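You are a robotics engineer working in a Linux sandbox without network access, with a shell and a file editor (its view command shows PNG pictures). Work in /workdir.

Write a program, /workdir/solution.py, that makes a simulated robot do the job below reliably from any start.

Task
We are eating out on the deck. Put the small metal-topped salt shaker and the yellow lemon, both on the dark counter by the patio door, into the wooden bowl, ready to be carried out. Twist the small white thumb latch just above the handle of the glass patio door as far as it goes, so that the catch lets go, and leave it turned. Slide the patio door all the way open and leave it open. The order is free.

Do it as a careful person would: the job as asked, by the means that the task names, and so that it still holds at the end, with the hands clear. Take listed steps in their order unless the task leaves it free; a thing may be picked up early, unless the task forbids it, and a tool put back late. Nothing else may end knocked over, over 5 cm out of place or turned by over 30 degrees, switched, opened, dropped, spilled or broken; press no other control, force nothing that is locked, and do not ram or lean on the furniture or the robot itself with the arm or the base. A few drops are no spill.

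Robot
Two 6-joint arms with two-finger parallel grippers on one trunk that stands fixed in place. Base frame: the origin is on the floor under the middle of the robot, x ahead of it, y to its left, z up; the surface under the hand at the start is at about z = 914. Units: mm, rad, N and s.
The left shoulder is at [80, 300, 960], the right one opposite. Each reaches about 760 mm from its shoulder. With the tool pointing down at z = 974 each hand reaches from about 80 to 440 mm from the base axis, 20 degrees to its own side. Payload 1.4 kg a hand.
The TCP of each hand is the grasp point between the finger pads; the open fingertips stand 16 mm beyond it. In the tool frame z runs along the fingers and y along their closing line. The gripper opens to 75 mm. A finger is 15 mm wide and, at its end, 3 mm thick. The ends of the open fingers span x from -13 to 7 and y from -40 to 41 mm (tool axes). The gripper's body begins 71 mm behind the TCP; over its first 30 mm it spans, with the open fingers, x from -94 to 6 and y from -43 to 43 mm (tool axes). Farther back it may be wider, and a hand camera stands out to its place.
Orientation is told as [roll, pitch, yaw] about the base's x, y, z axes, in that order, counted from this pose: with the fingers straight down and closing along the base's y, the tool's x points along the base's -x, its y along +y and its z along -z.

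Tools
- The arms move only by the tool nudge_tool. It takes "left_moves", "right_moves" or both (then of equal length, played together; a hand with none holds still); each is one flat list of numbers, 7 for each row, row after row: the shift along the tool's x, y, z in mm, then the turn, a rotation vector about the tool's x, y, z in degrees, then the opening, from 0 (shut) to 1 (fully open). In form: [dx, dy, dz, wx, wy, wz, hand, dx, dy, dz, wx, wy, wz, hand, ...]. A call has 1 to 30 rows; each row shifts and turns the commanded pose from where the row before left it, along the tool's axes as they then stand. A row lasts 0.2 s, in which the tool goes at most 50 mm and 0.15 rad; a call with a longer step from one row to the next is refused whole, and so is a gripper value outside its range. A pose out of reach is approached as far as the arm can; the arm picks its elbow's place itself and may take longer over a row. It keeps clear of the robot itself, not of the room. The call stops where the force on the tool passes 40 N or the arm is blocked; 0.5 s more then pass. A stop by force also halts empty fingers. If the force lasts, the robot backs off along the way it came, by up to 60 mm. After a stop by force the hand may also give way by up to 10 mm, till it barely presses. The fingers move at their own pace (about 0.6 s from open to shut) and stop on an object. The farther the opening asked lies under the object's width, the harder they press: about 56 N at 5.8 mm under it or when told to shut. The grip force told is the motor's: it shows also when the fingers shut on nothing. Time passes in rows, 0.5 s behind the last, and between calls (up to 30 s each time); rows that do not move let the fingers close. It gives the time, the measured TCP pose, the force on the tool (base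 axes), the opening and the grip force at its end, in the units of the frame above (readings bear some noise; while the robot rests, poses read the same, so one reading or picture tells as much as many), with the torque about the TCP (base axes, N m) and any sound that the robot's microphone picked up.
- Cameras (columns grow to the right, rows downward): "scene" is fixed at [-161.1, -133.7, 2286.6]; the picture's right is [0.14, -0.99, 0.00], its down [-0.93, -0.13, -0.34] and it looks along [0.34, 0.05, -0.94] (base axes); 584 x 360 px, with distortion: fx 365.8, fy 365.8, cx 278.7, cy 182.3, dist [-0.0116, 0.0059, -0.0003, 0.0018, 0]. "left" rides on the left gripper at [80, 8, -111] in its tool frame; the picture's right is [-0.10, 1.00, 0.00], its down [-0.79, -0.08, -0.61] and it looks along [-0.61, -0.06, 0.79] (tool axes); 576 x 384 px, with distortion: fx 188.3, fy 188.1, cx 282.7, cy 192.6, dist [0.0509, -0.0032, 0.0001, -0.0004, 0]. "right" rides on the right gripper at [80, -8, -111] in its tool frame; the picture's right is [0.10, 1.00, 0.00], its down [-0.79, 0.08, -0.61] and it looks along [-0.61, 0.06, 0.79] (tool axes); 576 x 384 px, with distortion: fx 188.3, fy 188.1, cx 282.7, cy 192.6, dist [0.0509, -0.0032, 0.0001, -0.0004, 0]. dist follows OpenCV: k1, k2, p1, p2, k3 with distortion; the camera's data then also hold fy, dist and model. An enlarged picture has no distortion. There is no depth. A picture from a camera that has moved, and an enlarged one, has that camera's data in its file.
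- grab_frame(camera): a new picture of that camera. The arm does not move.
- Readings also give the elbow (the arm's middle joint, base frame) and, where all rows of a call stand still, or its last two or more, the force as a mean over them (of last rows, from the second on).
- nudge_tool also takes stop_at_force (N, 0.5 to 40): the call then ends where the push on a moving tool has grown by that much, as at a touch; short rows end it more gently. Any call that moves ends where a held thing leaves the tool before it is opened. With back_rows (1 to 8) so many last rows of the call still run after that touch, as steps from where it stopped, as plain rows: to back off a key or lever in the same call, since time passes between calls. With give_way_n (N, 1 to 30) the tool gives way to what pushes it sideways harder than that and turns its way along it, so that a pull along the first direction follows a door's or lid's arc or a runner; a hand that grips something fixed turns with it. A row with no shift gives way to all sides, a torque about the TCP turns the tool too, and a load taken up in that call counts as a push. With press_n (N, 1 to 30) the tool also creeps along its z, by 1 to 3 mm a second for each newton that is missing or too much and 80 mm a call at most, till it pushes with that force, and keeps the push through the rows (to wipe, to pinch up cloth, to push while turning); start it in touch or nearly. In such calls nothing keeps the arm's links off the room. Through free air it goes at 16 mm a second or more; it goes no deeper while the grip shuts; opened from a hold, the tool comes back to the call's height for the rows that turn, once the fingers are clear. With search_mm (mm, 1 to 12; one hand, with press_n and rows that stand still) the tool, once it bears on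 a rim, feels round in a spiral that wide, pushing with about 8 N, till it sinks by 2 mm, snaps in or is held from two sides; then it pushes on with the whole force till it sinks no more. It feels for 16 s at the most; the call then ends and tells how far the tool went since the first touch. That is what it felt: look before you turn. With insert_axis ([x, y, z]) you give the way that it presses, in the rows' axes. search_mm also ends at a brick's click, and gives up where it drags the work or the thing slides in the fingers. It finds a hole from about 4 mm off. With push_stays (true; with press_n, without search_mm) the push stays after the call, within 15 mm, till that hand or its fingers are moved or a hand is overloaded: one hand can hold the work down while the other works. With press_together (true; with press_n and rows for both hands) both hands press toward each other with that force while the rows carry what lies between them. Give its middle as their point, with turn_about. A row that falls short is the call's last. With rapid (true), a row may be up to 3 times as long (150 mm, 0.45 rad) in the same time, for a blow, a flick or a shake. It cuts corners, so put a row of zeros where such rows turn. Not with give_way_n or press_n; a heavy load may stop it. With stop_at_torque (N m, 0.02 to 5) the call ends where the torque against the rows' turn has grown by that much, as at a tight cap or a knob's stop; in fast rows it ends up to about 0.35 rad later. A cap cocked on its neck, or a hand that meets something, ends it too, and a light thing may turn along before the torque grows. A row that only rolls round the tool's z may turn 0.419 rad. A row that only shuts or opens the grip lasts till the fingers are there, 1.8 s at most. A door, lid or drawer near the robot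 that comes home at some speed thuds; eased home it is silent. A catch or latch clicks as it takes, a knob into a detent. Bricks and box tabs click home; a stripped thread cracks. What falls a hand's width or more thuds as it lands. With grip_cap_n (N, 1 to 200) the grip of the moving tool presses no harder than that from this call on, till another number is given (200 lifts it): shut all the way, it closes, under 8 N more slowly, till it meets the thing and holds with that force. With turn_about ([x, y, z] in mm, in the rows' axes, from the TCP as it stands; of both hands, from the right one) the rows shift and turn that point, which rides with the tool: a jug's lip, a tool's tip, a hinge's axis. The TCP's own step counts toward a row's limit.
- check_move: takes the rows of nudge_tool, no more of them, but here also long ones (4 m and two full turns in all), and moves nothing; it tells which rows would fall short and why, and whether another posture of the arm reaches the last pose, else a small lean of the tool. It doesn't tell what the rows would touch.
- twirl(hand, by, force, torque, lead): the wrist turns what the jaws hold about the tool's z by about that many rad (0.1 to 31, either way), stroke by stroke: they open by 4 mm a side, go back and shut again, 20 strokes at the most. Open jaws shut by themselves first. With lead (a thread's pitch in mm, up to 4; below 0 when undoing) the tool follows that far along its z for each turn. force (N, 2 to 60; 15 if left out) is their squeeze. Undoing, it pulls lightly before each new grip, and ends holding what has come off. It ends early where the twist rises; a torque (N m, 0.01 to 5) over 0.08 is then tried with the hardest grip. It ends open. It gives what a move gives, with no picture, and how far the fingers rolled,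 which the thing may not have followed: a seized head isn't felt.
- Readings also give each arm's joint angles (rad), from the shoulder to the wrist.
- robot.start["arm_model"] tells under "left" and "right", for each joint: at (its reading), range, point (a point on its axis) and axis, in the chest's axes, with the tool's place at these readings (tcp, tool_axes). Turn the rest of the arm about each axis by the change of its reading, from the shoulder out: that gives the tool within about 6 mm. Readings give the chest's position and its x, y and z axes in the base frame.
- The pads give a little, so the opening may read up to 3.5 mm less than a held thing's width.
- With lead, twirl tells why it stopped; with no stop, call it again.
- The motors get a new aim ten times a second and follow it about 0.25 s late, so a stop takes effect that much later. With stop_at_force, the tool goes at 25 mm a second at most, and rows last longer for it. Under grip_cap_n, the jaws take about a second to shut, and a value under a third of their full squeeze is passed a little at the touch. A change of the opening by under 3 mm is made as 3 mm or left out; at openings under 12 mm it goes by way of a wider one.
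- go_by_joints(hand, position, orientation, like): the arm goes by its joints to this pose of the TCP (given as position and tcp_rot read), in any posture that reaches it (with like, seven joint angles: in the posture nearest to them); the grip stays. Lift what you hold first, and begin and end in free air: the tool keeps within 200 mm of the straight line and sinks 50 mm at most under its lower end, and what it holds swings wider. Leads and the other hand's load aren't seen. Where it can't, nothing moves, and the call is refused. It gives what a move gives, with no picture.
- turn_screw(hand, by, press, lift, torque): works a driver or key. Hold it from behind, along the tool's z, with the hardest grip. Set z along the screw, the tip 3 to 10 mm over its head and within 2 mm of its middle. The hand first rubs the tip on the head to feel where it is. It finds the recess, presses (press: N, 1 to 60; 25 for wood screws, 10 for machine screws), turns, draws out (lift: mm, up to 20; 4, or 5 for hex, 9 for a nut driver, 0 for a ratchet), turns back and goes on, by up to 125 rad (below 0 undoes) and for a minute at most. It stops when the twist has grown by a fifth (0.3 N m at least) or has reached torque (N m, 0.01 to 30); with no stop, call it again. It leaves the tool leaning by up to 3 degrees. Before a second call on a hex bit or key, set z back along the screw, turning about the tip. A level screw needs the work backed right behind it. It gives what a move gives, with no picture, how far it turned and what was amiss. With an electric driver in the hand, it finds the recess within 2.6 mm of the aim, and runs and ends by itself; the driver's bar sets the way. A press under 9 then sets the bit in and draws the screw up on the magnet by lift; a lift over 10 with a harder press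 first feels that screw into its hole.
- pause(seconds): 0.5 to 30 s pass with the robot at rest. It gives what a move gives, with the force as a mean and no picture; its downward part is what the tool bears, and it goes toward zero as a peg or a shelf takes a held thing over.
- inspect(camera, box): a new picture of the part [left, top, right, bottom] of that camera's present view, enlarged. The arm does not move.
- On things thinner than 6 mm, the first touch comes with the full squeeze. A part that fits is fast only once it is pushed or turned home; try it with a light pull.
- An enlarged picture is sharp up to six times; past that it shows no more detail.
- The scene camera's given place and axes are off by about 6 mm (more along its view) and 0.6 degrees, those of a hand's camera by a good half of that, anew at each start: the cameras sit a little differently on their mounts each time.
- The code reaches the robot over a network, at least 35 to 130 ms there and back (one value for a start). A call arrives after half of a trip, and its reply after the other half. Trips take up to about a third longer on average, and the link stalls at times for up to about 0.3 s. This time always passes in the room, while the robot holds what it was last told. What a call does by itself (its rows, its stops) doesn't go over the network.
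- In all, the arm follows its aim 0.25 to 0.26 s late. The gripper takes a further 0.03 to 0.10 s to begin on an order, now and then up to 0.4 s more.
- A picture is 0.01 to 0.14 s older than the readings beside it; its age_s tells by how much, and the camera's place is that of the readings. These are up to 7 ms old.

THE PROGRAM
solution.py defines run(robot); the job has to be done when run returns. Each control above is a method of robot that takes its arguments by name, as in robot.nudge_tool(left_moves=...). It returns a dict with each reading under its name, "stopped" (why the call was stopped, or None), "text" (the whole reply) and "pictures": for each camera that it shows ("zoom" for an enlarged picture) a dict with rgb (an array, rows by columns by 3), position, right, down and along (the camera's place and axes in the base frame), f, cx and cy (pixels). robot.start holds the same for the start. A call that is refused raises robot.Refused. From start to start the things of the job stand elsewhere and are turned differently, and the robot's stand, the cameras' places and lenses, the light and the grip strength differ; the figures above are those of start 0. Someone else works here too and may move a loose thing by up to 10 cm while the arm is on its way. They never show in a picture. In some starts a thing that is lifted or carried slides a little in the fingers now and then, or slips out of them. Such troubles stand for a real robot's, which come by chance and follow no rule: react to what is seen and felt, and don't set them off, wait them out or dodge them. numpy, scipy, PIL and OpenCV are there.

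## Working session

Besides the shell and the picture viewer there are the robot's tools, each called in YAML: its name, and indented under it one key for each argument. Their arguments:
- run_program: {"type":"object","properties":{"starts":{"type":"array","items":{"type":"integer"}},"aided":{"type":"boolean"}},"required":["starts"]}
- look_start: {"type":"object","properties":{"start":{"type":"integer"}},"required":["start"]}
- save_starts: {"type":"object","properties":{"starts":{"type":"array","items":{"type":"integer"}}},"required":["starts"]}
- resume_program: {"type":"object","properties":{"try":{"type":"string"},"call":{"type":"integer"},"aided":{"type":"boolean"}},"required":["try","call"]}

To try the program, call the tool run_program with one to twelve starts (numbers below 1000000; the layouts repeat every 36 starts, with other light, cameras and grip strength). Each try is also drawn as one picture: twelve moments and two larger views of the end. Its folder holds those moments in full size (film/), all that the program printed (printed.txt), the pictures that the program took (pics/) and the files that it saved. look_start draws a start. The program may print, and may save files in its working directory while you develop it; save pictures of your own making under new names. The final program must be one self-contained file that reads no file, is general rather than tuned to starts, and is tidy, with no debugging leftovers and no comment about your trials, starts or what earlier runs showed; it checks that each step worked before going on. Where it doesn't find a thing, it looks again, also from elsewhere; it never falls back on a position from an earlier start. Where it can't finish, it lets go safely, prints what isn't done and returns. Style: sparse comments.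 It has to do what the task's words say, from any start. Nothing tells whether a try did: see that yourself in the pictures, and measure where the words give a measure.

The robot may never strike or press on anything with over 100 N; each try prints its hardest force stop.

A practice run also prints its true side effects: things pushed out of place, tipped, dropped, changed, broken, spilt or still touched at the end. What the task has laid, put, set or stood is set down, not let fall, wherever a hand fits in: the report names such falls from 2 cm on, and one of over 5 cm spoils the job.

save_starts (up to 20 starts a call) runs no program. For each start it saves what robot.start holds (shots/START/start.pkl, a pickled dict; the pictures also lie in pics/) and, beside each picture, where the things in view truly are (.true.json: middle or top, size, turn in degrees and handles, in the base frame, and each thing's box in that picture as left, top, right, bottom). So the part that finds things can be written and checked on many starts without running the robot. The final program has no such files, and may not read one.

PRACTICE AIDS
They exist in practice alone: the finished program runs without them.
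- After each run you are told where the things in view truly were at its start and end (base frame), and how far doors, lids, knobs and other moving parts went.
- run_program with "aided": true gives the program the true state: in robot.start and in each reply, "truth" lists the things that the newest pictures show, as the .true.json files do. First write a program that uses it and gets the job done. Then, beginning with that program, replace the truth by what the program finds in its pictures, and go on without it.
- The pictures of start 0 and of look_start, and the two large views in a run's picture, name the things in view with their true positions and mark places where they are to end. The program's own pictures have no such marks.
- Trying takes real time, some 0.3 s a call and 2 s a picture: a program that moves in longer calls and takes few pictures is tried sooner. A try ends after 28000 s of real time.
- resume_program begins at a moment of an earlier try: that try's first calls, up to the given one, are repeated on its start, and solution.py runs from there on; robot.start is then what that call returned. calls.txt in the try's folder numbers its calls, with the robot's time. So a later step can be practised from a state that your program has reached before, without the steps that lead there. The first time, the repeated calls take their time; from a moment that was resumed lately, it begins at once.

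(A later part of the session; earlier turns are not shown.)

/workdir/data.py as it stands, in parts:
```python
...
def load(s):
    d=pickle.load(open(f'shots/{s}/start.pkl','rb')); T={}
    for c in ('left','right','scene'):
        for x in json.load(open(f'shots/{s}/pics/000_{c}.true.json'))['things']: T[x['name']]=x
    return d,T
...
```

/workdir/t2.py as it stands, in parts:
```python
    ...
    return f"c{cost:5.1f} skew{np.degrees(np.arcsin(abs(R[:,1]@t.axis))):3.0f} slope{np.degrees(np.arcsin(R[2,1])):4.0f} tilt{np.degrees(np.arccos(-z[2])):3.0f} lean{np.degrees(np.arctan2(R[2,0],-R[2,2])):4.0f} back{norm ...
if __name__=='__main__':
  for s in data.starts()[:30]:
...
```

```bash
cd /workdir; cat src/c_see.py src/d_door.py; cat src/x7.py; cat src/x14.py; cat data.py
```

```text
class View:
    """A picture and its camera."""

    def __init__(self, picture):
        self.rgb = np.asarray(picture['rgb'], np.float32)[..., :3]
        self.size = np.array(self.rgb.shape[1::-1])
        self.position = np.array(picture['position'], float)
        self.axes = np.array([picture[name] for name in ('right', 'down', 'along')], float)
        self.focal = np.array([picture['f'], picture.get('fy') or picture['f']], float)
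        self.centre = np.array([picture['cx'], picture['cy']], float)
        self.dist = np.array(picture['dist'] if picture.get('dist') is not None else np.zeros(5), float)

    def pixels(self, points):
        """Where points show in the picture; NaN for those behind the camera."""
        seen = (points - self.position) @ self.axes.T
        x, y = np.moveaxis(seen[..., :2] / np.where(seen[..., 2:] > 5, seen[..., 2:], np.nan), -1, 0)
        k1, k2, p1, p2, _ = self.dist
        r2 = np.minimum(x * x + y * y, 6)
        bulge = 1 + k1 * r2 + k2 * r2 * r2
        x, y = x * bulge + 2 * p1 * x * y + p2 * (r2 + 2 * x * x), y * bulge + 2 * p2 * x * y + p1 * (r2 + 2 * y * y)
        return np.stack([x, y], -1) * self.focal + self.centre

    def ground(self, pixels, height):
        """The points at a height that these pixels show."""
        matrix = np.array([[self.focal[0], 0, self.centre[0]], [0, self.focal[1], self.centre[1]], [0, 0, 1]])
        flat = cv2.undistortPoints(np.array(pixels, float).reshape(-1, 1, 2), matrix, self.dist)[:, 0]
        rays = np.c_[flat, np.ones(len(flat))] @ self.axes
        return self.position + rays * (height - self.position[2]) / rays[:, 2:]


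def sample(image, pixels):
    """An image's values at pixels; NaN outside it."""
    spots = np.nan_to_num(pixels, nan=-9)
    return map_coordinates(image, [spots[..., 1], spots[..., 0]], order=1, cval=np.nan)


def climb(score, start, steps, rounds):
    """The best parameters near a start, by ever finer grids."""
    grid = np.stack(np.meshgrid(*[np.arange(-2, 3)] * len(start)), -1).reshape(-1, len(start))
    for fineness in 0.6 ** np.arange(rounds):
        tries = start + grid * steps * fineness
        scores = score(tries)
        start = tries[np.argmax(scores)]
    return start, scores.max()


# Edges in the door's frame: two ends, the side that is whiter (or, on the wooden floor, redder).
WHITE_EDGES = [((10, 38, 200), (10, 38, 880), -Y), ((10, 38, 1100), (10, 38, 1700), -Y),
               ((-620, -372, 914), (-330, -372, 914), Y), ((-330, -372, 914), (-40, -372, 914), Y),
               ((-25, -400, 914), (-25, -750, 914), Z), ((-20, -376, 930), (-20, -376, 1380), Y),
               ((-20, -390, 1403), (-20, -500, 1403), Z)]
FLOOR_EDGES = [((-30, -300, 0), (-30, 700, 0), -X), ((-1100, -345, 0), (-60, -345, 0), Y)]


def find_room(view):
    """The door's frame, from the scene camera's picture."""
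    white = view.rgb.min(-1) / np.percentile(view.rgb.min(-1), 88)
    red = (view.rgb[..., 0] - view.rgb[..., 2]) / (view.rgb[..., 0] + 40)

    def scorer(reach, blur):
        def score(poses):
            axes = Rotation.from_euler('z', poses[:, 2:], degrees=True).as_matrix()
            steps = []
            for image, spots, sides in layers:
                more, less = [sample(image, view.pixels(np.einsum('pij,nj->pni', axes, spots + way * reach * sides)
                                                        + poses[:, None] * [1, 1, 0])) for way in (1, -1)]
                steps.append(np.nan_to_num(np.clip((more - less) / 0.3, -1, 1)))
            return np.hstack(steps).mean(-1)

        layers = [(cv2.GaussianBlur(image, (0, 0), blur), np.concatenate([np.linspace(a, b, 14) for a, b, _ in edges]),
                   np.repeat([side for *_, side in edges], 14, axis=0))
                  for image, edges in ((white, WHITE_EDGES), (red, FLOOR_EDGES))]
        return score

    poses = np.stack(np.meshgrid(np.arange(300, 950, 30.0), np.arange(-600, 700, 30.0), np.arange(-70, 71, 4.0)), -1).reshape(-1, 3)
    rough = np.concatenate([scorer(28, 2.0)(part) for part in np.array_split(poses, 20)])
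    fits = [climb(scorer(18, 1.4), pose, [12, 12, 1.5], 2)[0] for pose in poses[np.argsort(-rough)[:12]]]
    pose, score = max((climb(scorer(8, 0.8), pose, [5, 5, 0.6], 4) for pose in fits), key=lambda fit: fit[1])
    return Room(*pose), score


LATCH_PIVOT, LATCH_HOLD = np.array([0, 0, 1140.0]), np.array([0, 0, 1122.0])
BAR = np.array([-49.0, 35.0, 980.0])
TRAVEL = 740.0
STEADY_LEAD = 0.16
FLEX = 0.37
BAR_DEPTH = 18.0


def swing_to(arm, p, R, **options):
    """Go to a pose by way of the drawn-in posture."""
    q = arm.ik(p, R)
    return arm.through([arm.folded(np.degrees(arm.q[0])), arm.folded(np.degrees(q[0])), q], **options)


def turn_latch(arm, room):
    R = tool(room.heading, 90)
    swing_to(arm, room.at(LATCH_HOLD - 110 * X), R, grip=29)
    arm.sync()
    arm.line(room.at(LATCH_HOLD - 40 * X))
    arm.play(hold=12, press_n=4)
    log('touch', room.local(arm.p), arm.force, arm.stopped)
    arm.line(arm.p - 2 * room.into)
    arm.play(grip=0, hold=4)
    width = arm.opening
    p0, R0 = arm.aim
    pivot = p0 + (LATCH_PIVOT - LATCH_HOLD)
    start = arm.R

    def rolled(angle):
        Q = turn(-np.radians(angle) * room.into)
        return pivot + Q @ (p0 - pivot), Q @ R0

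    arm.play([rolled(a) for a in range(4, 61, 4)])
    log('latch', width, np.degrees(turn_between(start, arm.R)), arm.torque, 'click' in arm.text, arm.stopped)
    arm.play([rolled(56), rolled(53)])
    arm.play(grip=29, hold=3)
    arm.line(arm.aim[0] - 90 * room.into)
    arm.through([arm.folded(np.degrees(arm.q[0]))])


def bar_pose(room, bar, slant):
    R = tool(room.heading + slant, 90)
    return bar + BAR_DEPTH * R[..., 2], R


def slant_of(arm, room):
    z = room.axes.T @ arm.R[:, 2]
    return np.degrees(np.arctan2(z[1], z[0]))


def best_slant(arm, room, bar, side):
    """The hand's slant to the door that lines it up best with the slide, so that the soft wrist bears little."""
    beside_jamb = side > 0 and room.local(bar)[1] < 150
    slants = side * np.arange(30.0, 48.0 if beside_jamb else 71.0)
    worth = abs(slants)
    for ahead in (0, 80):
        q = arm.ik(*bar_pose(room, bar + ahead * room.along, slants))
        worth = worth - 60 * np.maximum(1.1 - np.nan_to_num(q[:, 2]), 0) - 1000 * np.maximum(abs(q[:, 4] + 0.05) - 1.42, 0)
    return slants[np.argmax(worth)]


def take_bar(arm, room, bar, slant):
    """With the fingers round the bar, turn the hand to a slant and grip; gives the bar's place as felt."""
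    start = slant_of(arm, room)
    arm.play(grip=44, hold=3)
    arm.line(*bar_pose(room, bar, start))
    arm.play([bar_pose(room, bar, s) for s in np.linspace(start, slant, int(abs(slant - start) / 6) + 2)[1:]])
    arm.sync()
    arm.play(grip=0, hold=4)
    log('bar', slant, arm.opening, room.local(arm.p), room.local(arm.aim[0]), slant_of(arm, room).round())
    if not 10 < arm.opening < 24:
        raise Failed('the handle is not in the grip')
    across = arm.R[:, 1] * [1, 1, 0]
    return bar + across * ((arm.p - bar) @ across)


def heave(arm, room, bar, side, need):
    """Move the door on by a finger's width.

    The arm can keep up only STEADY_LEAD at its first joint. Leaning across the track spares that joint;
    where this isn't enough, the door gets a short tug instead of a steady pull."""
    outward = (bar - arm.base) * [1, 1, 0]
    outward /= norm(outward)

    def felt(force):
        return np.hypot(0.92 * abs(force @ outward) + 10, 0.92 * np.cross(outward, force)[2] + 1.5)

    def posture(force):
        p = arm.p + FLEX * (force + arm.force) @ room.along * room.along
        q = arm.ik(np.r_[p[:2], BAR[2]], tool(room.heading + slant_of(arm, room), 90))
        return np.clip((q if np.isfinite(q).all() else arm.q) + give @ force, LOW + 0.01, HIGH - 0.01)

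    give = arm.give(arm.q, bar)
    ways = [room.along + side * across * room.into for across in np.arange(0.15, 0.66, 0.05)]
    for way in ways:
        if (need + 2.5) * give[0] @ way < STEADY_LEAD + 0.01 and felt((need + 2.5) * way) < 38.5:
            heave.info = f'glide k{abs(way @ room.into):.2f}'
            return arm.through([posture((need + 2.5) * way)], step=22, hold=2)
    way = ways[0]
    steady = posture(way * min(need, (STEADY_LEAD - 0.01) / (give[0] @ way)))
    peak = max(pull for pull in np.arange(20, min(need + 9, 39), 0.5) if felt(pull * way) < 42)
    heave.info = f'tug {peak:.1f}'
    ramp = arm.joint_path(arm.ik(*arm.aim), steady, 25)
    return arm.play(ramp + [arm.fk(q) for q in [steady] * 2 + [posture(peak * way)] * 3 + [steady]], rapid=True)


def slide(arm, room, bar, side, until, need):
    """Lead the gripped handle along its track, pulling (side -1) or pushing (side 1), while this grip serves."""
    held = arm.R.T @ (bar - arm.p)
    first = place = room.local(bar)[1]
    idle = 0
    while place < until and idle < (3 if place > BAR[1] + TRAVEL - 30 else 10):
        off = abs(slant_of(arm, room) - best_slant(arm, room, bar, side))
        if place > first + 40 and (off > 12 or abs(arm.q[4]) > 1.48 or arm.q[2] < 0.6):
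            break
        if not heave(arm, room, bar, side, need):
            why = arm.stopped
            arm.sync()
        else:
            why = ''
        if arm.opening < 8:
            raise Failed('the handle slipped from the grip')
        bar = arm.p + arm.R @ held + FLEX * (arm.force @ room.along) * room.along
        moved, place = room.local(bar)[1] - place, room.local(bar)[1]
        log(f'{place:.0f} s{slant_of(arm, room):.0f} need{need:.1f} {heave.info} d{moved:.1f}', (room.axes.T @ arm.force).round(), arm.opening, why[11:50])
        idle = idle + 1 if moved < 3 else 0
        need = min(need + np.interp(moved, [2, 8, 16, 30], [2, 0.3, 0, -1.5]), 34)
    for _ in range(2):
        arm.through([arm.q], step=25)
    return bar, need - 2 * idle, idle >= 3


def work_door(arm, room, bar, until, need):
    """Take the handle with one hand and move it so far along the track, or until it goes no farther."""
    p, R = bar_pose(room, bar, 0)
    swing_to(arm, p - 110 * room.into, R, grip=44)
    arm.sync()
    arm.line(p, step=12)
    middle, stuck = room.local(arm.base)[1] + 10, False
    while not stuck and room.local(bar)[1] < until:
        side = 1 if room.local(bar)[1] > middle - 15 else -1
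        bar = take_bar(arm, room, bar, 0)
        bar = take_bar(arm, room, bar, best_slant(arm, room, bar, side))
        bar, need, stuck = slide(arm, room, bar, side, until if side > 0 else middle, need)
    log('end', room.local(bar))
    arm.play(grip=44, hold=3)
    arm.line(arm.aim[0] - 60 * arm.aim[1][:, 2])
    arm.line(arm.aim[0] - 60 * room.into)
    arm.through([arm.folded(np.degrees(arm.q[0]))])
    return bar, need


def open_door(left, right, room):
    bar, need = room.at(BAR), 19.0
    if norm((bar - left.base)[:2]) > 675:
        reach = room.local(left.base)
        bar, need = work_door(right, room, bar, reach[1] - np.sqrt(660**2 - (BAR[0] - reach[0])**2), need)
        right.through([right.folded(-20)])
    work_door(left, room, bar, np.inf, need)


np.set_printoptions(suppress=True, precision=1, linewidth=200)
LOG=[]
def log(*a): LOG.append(' '.join(str(x) for x in a))
def true_room(robot):
    T = {t['name']: t for t in robot.start['truth']}
    D = T['patio door']; ay = np.array(D['axis']); h = np.degrees(np.arctan2(-ay[0], ay[1]))
    o = np.array(D['handles'][0]) - turn(np.radians(h) * Z) @ [-49, 35, 990]
    return Room(o[0], o[1], h), T
def run(robot):
    try: job(robot)
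    finally: open('log.txt','w').write('\n'.join(LOG)); print(len(LOG), 'lines', sum('blocked' in l for l in LOG), 'blocked', sum('force on' in l for l in LOG), 'force', sum(l[:3] == 'bar' for l in LOG), 'grips', LOG[-1])
def job(robot):
    room, T = true_room(robot)
    left, right = Arm(robot, 'left'), Arm(robot, 'right')
    for arm in (right, left):
        az = np.degrees(arm.q[0])
        arm.line(arm.p + [0, 0, 1080 - arm.p[2]], tool(az, 35, np.degrees(arm.q[5])))
    arm = right if right.reaches(room.at(LATCH_HOLD), tool(room.heading, 90)) else left
    turn_latch(arm, room)
    open_door(left, right, room)


np.set_printoptions(suppress=True, precision=1, linewidth=200)
import pickle
def log(*a): pass
def run(robot):
    T = {t['name']: t for t in robot.start['truth']}
    D = T['patio door']; ay = np.array(D['axis']); h = np.degrees(np.arctan2(-ay[0], ay[1]))
    o = np.array(D['handles'][0]) - turn(np.radians(h) * Z) @ [-49, 35, 990]
    room = Room(o[0], o[1], h)
    left, right = Arm(robot, 'left'), Arm(robot, 'right')
    shots = []
    def snap(tag, cam, box=None):
        r = robot.inspect(camera=cam, box=box) if box else robot.grab_frame(camera=cam)
        pic = dict(r['pictures']['zoom' if box else cam]); pic['tag'] = tag
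        if cam != 'scene': a = left if cam == 'left' else right; pic['hand'] = (a.p, a.R, a.q, a.opening)
        for t in r.get('truth', []): T[t['name']] = t
        pic['truth'] = dict(T); shots.append(pic); return View(pic)
    def zoom(tag, cam, view, pts):
        u = view.pixels(np.array(pts)); lo, hi = np.maximum(np.nanmin(u, 0), 0), np.minimum(np.nanmax(u, 0), view.size)
        return snap(tag, cam, [int(lo[0]), int(lo[1]), int(hi[0]), int(hi[1])])
    rng = np.random.default_rng(int(o[0] + T['lemon']['centre'][0]))
    for arm in (right, left):
        az = np.degrees(arm.q[0])
        arm.line(arm.p + [0, 0, 1080 - arm.p[2]], tool(az, 35, np.degrees(arm.q[5])))
        arm.through([arm.folded(az), arm.folded(h + (10 if arm is right else 20))])
    v = snap('scene', 'scene')
    zoom('counter', 'scene', v, room.at([[x, y, z] for x in (-640, -100) for y in (-370, -800) for z in (914, 1030)]))
    a = np.radians(T['lemon']['yaw'])
    th = dict(lemon=Thing('lemon', T['lemon']['centre'], [np.cos(a), np.sin(a), 0]), shaker=Thing('shaker', T['salt shaker']['centre']), bowl=Thing('bowl', T['wooden bowl']['centre']))
    for n in ('shaker', 'lemon'):
        p, R, cost = plan_grasp(right, room, th[n], [v for k, v in th.items() if k != n])
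        for back in (140, 75):
            q = p - back * R[:, 2]
            if not right.reaches(q, R): print(n, back, 'unreachable'); continue
            if back == 140: route(right, room, list(th.values()), q, R)
            else: right.line(q)
            v = snap(f'{n}{back}', 'right')
            zoom(f'{n}{back}z', 'right', v, th[n].middle + np.array([[x, y, z] for x in (-55, 55) for y in (-55, 55) for z in (-45, 45)]))
        right.line(p - 140 * R[:, 2])
    hd = heading_of(right, th['bowl'].middle)
    route(right, room, list(th.values()), th['bowl'].middle + [0, 0, 130], tool(hd, 30))
    snap('bowl', 'right')
    arm = right if right.reaches(room.at(LATCH_HOLD), tool(room.heading, 90)) else left
    for arm, hold, tag in ((arm, LATCH_HOLD, 'latch'), (left, BAR, 'bar')):
        R = tool(h, 90); e = rng.uniform(-25, 25, 3) * [1, 1, 0]
        swing_to(arm, room.at(hold + e - 130 * X), R); snap(tag + '130', arm.side)
        arm.line(room.at(hold + e * .2 - 60 * X)); snap(tag + '60', arm.side)
        arm.line(room.at(hold - 130 * X)); arm.through([arm.folded(np.degrees(arm.q[0]))])
    pickle.dump(dict(room=(o[0], o[1], h), shots=shots), open('shots.pkl', 'wb'))
import json,os,pickle,numpy as np,cv2
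np.set_printoptions(suppress=True,precision=2,linewidth=170)
def starts(): return sorted(int(x) for x in os.listdir('shots') if os.path.exists(f'shots/{x}/start.pkl'))
def load(s):
    d=pickle.load(open(f'shots/{s}/start.pkl','rb')); T={}
    for c in ('left','right','scene'):
        for x in json.load(open(f'shots/{s}/pics/000_{c}.true.json'))['things']: T[x['name']]=x
    return d,T
def room(T):
    D=T['patio door']; ay=np.array(D['axis']); ay/=np.linalg.norm(ay); ax=np.array([ay[1],-ay[0],0])
    R=np.c_[ax,ay,[0,0,1]]; o=np.array(D['handles'][0])-R@[-49,35,990]
    return R,o
def proj(c,P):
    d=np.asarray(P,float)-c['position']; z=d@c['along']; x=d@c['right']/z; y=d@c['down']/z
    if 'dist' in c:
        k1,k2,p1,p2,k3=c['dist']; r2=x*x+y*y; s=1+k1*r2+k2*r2*r2
        x,y=x*s+2*p1*x*y+p2*(r2+2*x*x), y*s+p1*(r2+2*y*y)+2*p2*x*y
    return np.stack([c['cx']+c['f']*x,c['cy']+c.get('fy',c['f'])*y],-1)
def loadpic(path):
    c=json.load(open(path[:-4]+'.json'))
    for k in ('position','right','down','along'): c[k]=np.array(c[k])
    c['rgb']=cv2.imread(path)[:,:,::-1].copy(); return c
def rect(c,P):
    uv=proj(c,P).astype(np.float32); h,w=c['rgb'].shape[:2]
    ok=(uv[...,0]>=0)&(uv[...,0]<w-1)&(uv[...,1]>=0)&(uv[...,1]<h-1)&((P-c['position'])@c['along']>0)
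    return cv2.remap(c['rgb'],uv[...,0],uv[...,1],cv2.INTER_LINEAR),ok
def ticks(im,us,vs,step):
    im=im.copy()
    for i,u in enumerate(us):
        if abs(u/step-round(u/step))<1e-6: cv2.line(im,(i,0),(i,8),(255,0,0),1); cv2.putText(im,str(int(u)),(i-14,20),0,0.35,(255,0,0),1)
    for i,u in enumerate(vs):
        if abs(u/step-round(u/step))<1e-6: cv2.line(im,(0,i),(8,i),(255,0,0),1); cv2.putText(im,str(int(u)),(10,i+4),0,0.35,(255,0,0),1)
    return im
```

```bash
cd /workdir; cat > t6.py <<'E'
import pickle,sys,cv2,numpy as np,glob
def shots(s): return pickle.load(open(f'runs/041_start{s}/shots.pkl','rb'))
S=[0,2,4,9,10,17,18,26,27,33,37]
def sheet(out,items,cols,w=480,h=320):
    ims=[]
    for lab,im in items:
        im=np.asarray(im)[...,:3].astype(np.uint8); k=min(w/im.shape[1],h/im.shape[0]); im=cv2.resize(im,None,fx=k,fy=k,interpolation=cv2.INTER_AREA if k<1 else cv2.INTER_CUBIC)
        c=np.zeros((h,w,3),np.uint8); c[:im.shape[0],:im.shape[1]]=im[:h,:w]; cv2.putText(c,lab,(4,14),0,0.5,(255,0,0),1); ims.append(c)
    while len(ims)%cols: ims.append(np.zeros((h,w,3),np.uint8))
    cv2.imwrite(out,np.vstack([np.hstack(ims[i:i+cols]) for i in range(0,len(ims),cols)])[...,::-1])
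if __name__=='__main__':
    tags=sys.argv[2].split(','); ss=[int(x) for x in sys.argv[3].split(',')] if len(sys.argv)>3 else S
    it=[(f'{s} {p["tag"]} {p["rgb"].shape[:2]}',p['rgb']) for s in ss for p in shots(s)['shots'] if p['tag'] in tags]
    sheet(sys.argv[1],it,4)
E
python3 t6.py v/a.png counter; python3 t6.py v/b.png shaker140,lemon140 0,2,4,10,17,18
```

```text
(no output)
```

View /workdir/v/a.png

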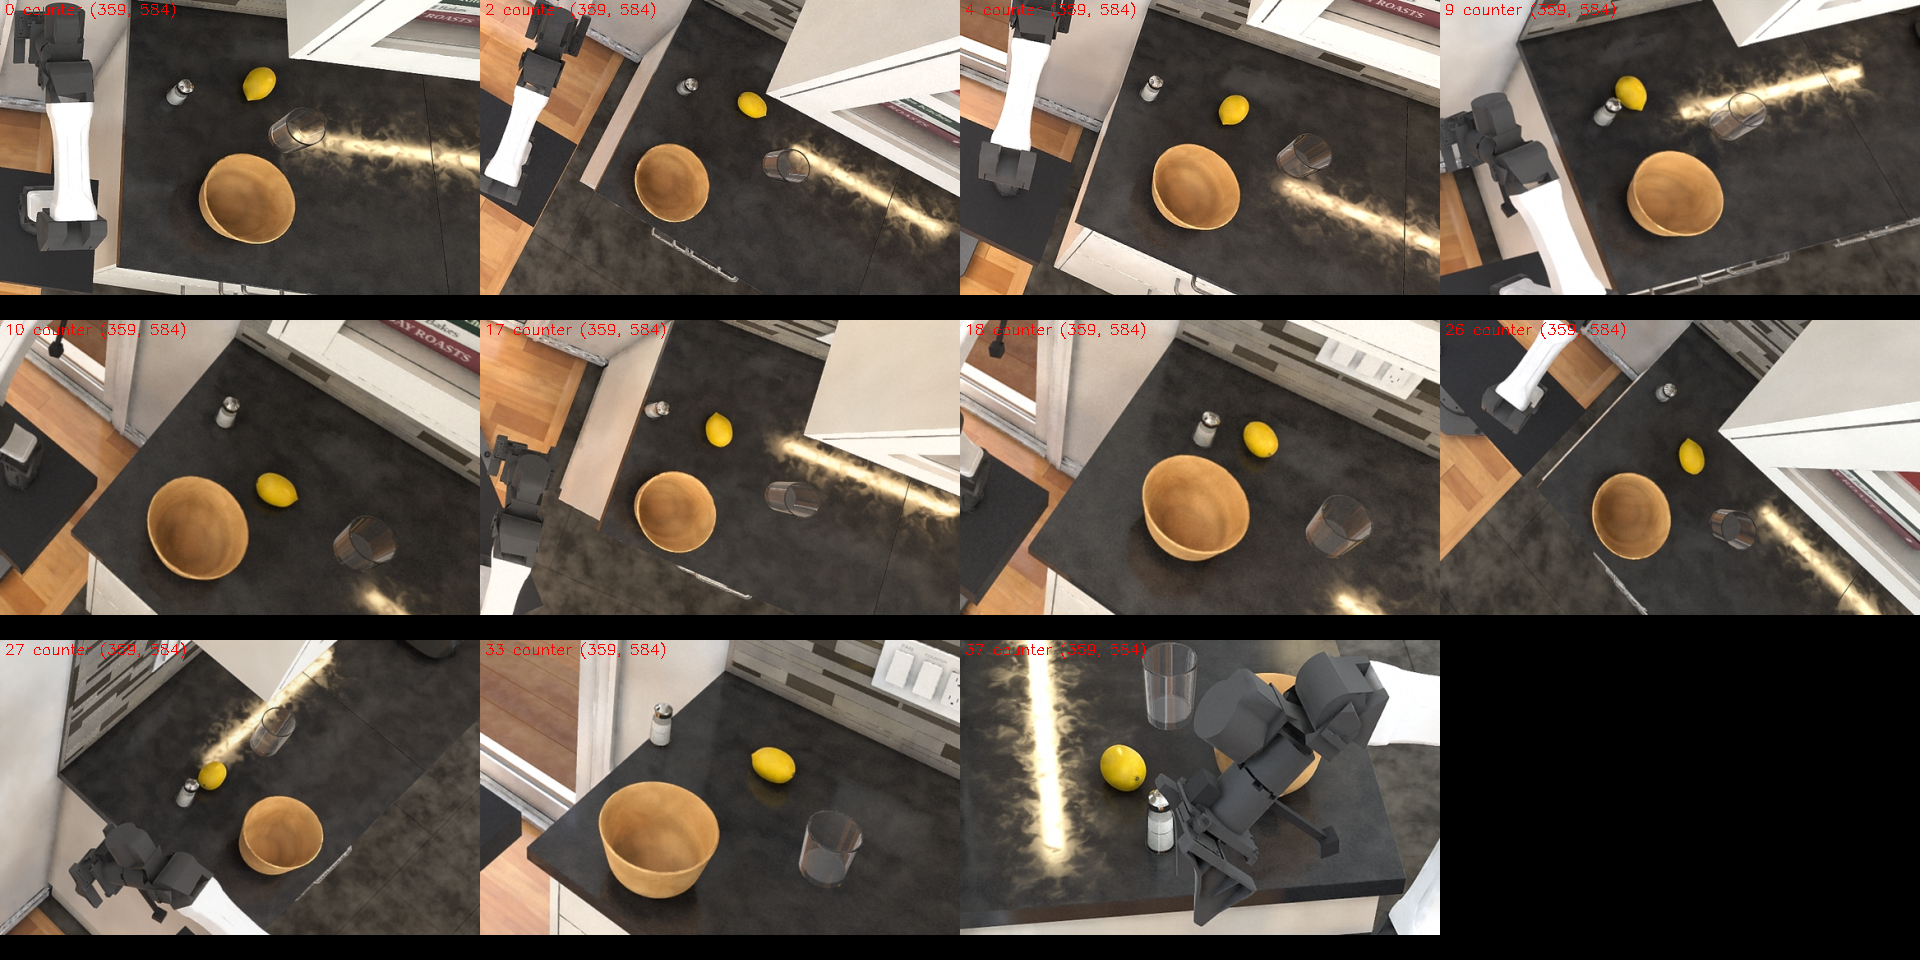

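View /workdir/v/b.png

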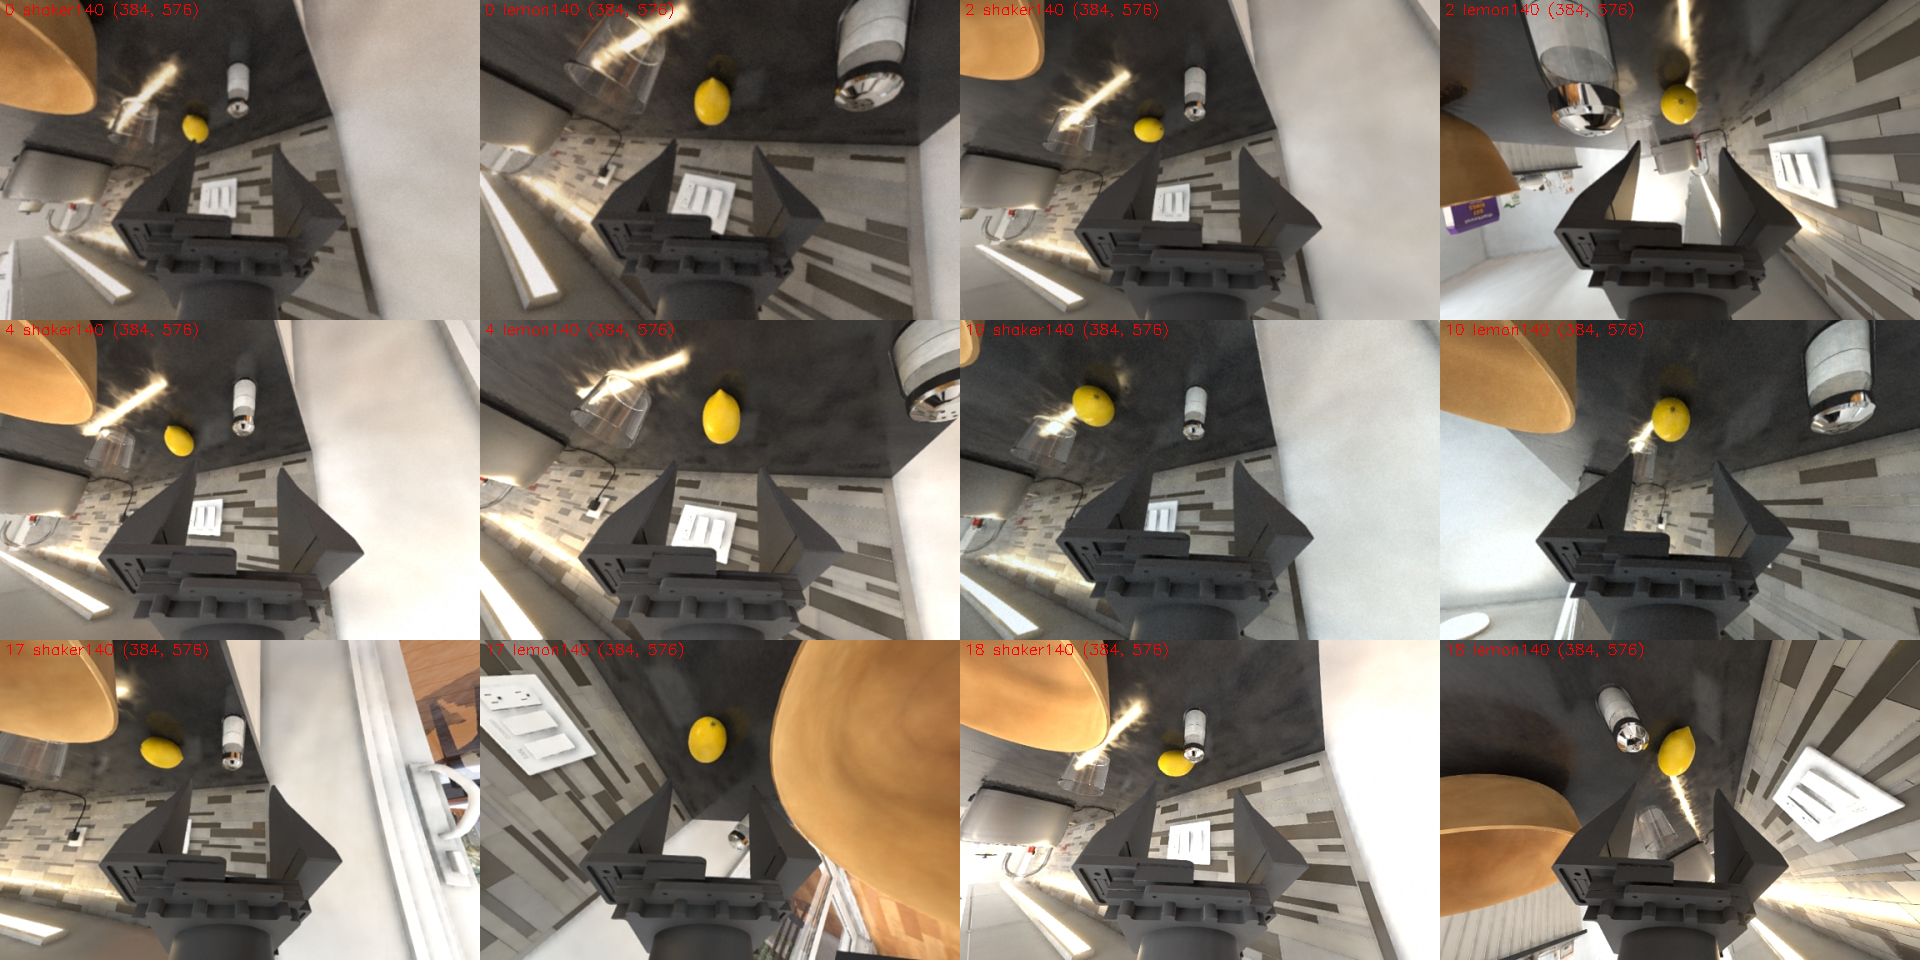

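```bash
cd /workdir; python3 t6.py v/a.png shaker75,shaker75z,lemon75,lemon75z 0,2,27,33; python3 t6.py v/b.png latch130,latch60,bar130,bar60 0,2,17,33
```

```text
(no output)
```

View /workdir/v/a.png

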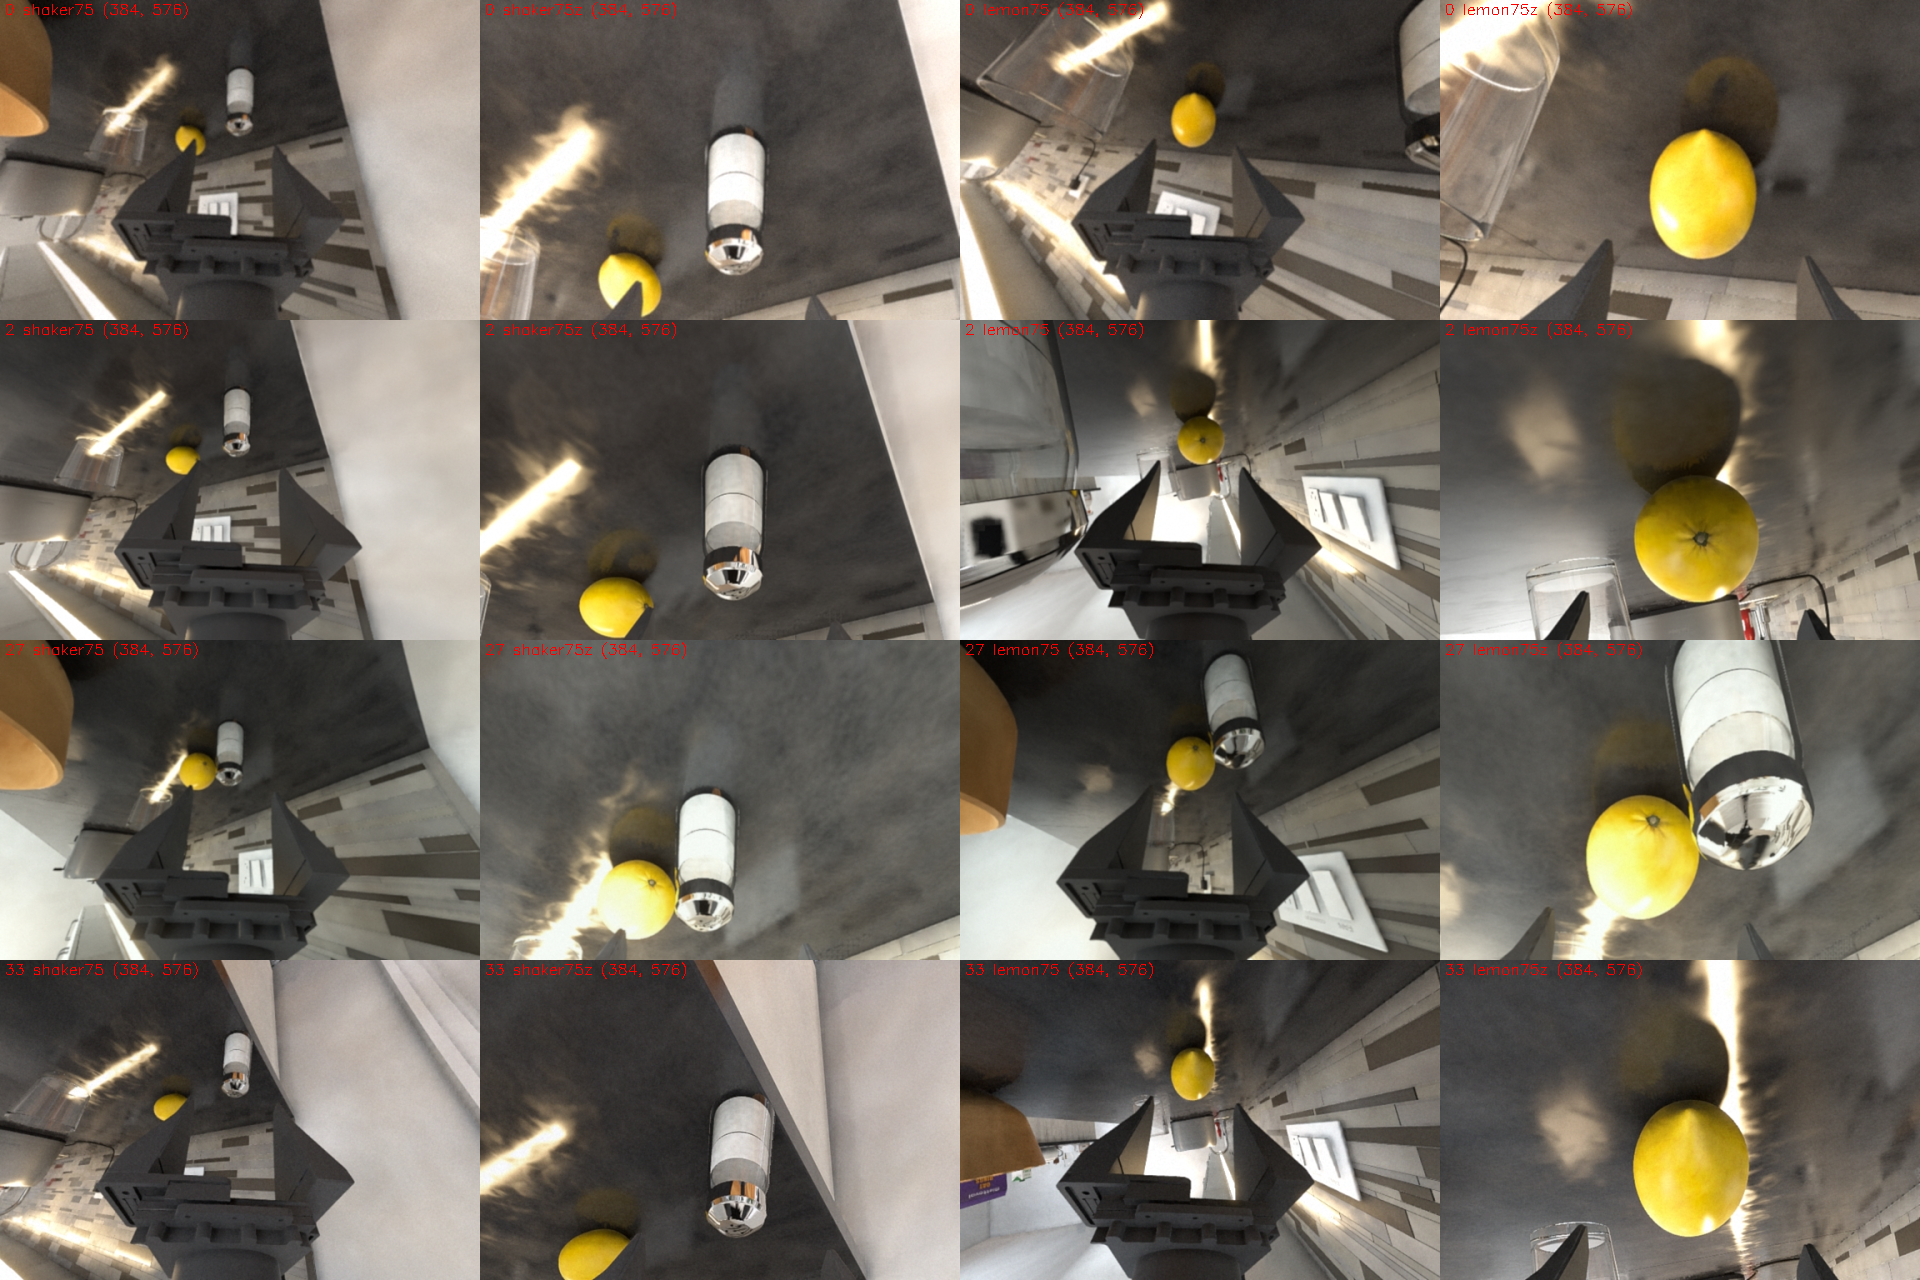

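View /workdir/v/b.png

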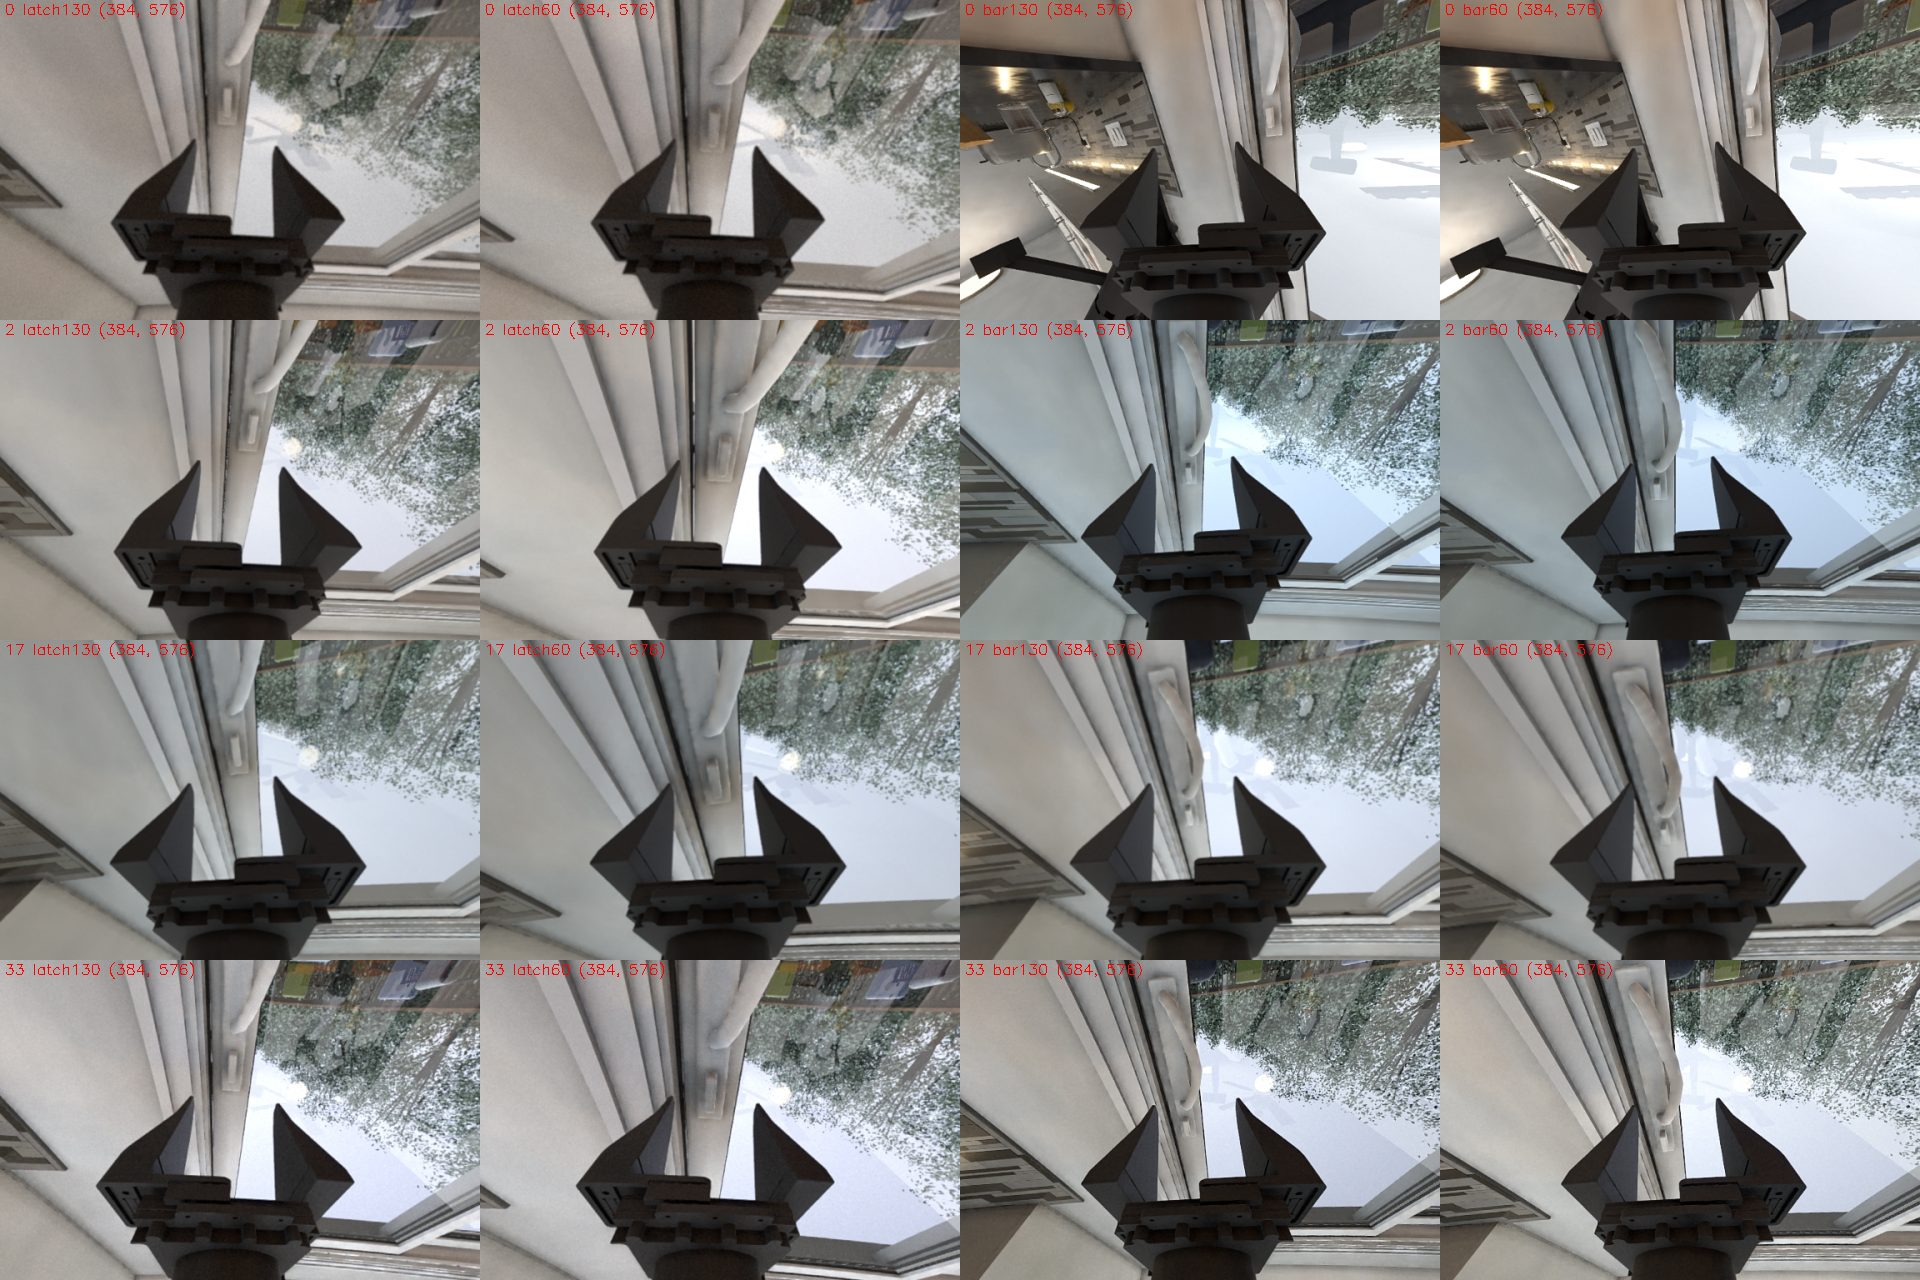

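```bash
cd /workdir
cat > t7.py <<'E'
from t6 import *
def get(s,t): return [p for p in shots(s)['shots'] if p['tag']==t][0]
it=[]
for s,t in [(2,'shaker75z'),(27,'lemon75z'),(37,'counter'),(4,'lemon140z'),(17,'shaker140z'),(10,'lemon140')]:
    p=get(s,t); it.append((f'{s}{t}',p['rgb']))
sheet('v/a.png',it,3,640,427)
print({k:v for k,v in get(2,'shaker75z').items() if k not in('rgb','truth','hand')})
print(get(2,'shaker75z')['truth'])
E
python3 t7.py
```

```text
{'position': array([ 296.2, -505.9, 1099.6]), 'right': array([ 0.5703,  0.8197, -0.0533]), 'down': array([ 0.308 , -0.1532,  0.9389]), 'along': array([ 0.7615, -0.552 , -0.3399]), 'f': 414.9, 'cx': 301.1, 'cy': 398.3, 'age_s': 0.135, 'tag': 'shaker75z'}
{'salt shaker': {'name': 'salt shaker', 'centre': [431.0, -607.0, 958.0], 'size': [42.0, 42.0, 88.0], 'yaw': -53.0, 'tilt': 0, 'foot_top_z': [914.0, 1002.0]}, 'wooden bowl': {'name': 'wooden bowl', 'centre': [187.0, -656.0, 970.0], 'size': [176.0, 172.0, 111.0], 'yaw': 88.0, 'tilt': 0, 'foot_top_z': [914.0, 1025.0]}, 'lemon': {'name': 'lemon', 'centre': [476.0, -781.0, 942.0], 'size': [84.0, 58.0, 57.0], 'yaw': 85.0, 'tilt': 0, 'foot_top_z': [914.0, 971.0]}, 'patio door latch': {'name': 'patio door latch', 'centre': [721.0, -152.0, 1132.0], 'handles': [[704.0, -144.0, 1118.0]], 'moves': 'turns', 'axis': [-1.0, 0.0, 0.0], 'pivot': [720.0, -144.0, 1140.0], 'now': -0.0, 'shut_open': [0.0, 50.0]}, 'patio door': {'name': 'patio door', 'centre': [748.0, 247.0, 993.0], 'handles': [[671.0, -109.0, 990.0]], 'moves': 'slides', 'axis': [0.0, 1.0, 0.0], 'now': 0.0, 'shut_open': [0.0, 740.0]}, 'tumbler': {'name': 'tumbler', 'centre': [370.0, -900.0, 960.0], 'size': [80.0, 78.0, 92.0], 'yaw': -90.0, 'tilt': 0, 'foot_top_z': [914.0, 1006.0]}, 'fan wall switch': {'name': 'fan wall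 switch', 'centre': [683.0, -846.0, 1092.0], 'moves': 'turns', 'axis': [0.0, 1.0, 0.0], 'pivot': [685.0, -846.0, 1092.0], 'now': 6.0, 'shut_open': [-6.0, 6.0]}, 'top counter drawer': {'name': 'top counter drawer', 'centre': [303.0, -877.0, 802.0], 'handles': [[66.0, -877.0, 835.0]], 'moves': 'slides', 'axis': [-1.0, 0.0, 0.0], 'now': 0.0, 'shut_open': [0.0, 400.0]}, 'counter light switch': {'name': 'counter light switch', 'centre': [683.0, -893.0, 1092.0], 'moves': 'turns', 'axis': [0.0, 1.0, 0.0], 'pivot': [685.0, -893.0, 1092.0], 'now': 6.0, 'shut_open': [-6.0, 6.0]}}
```

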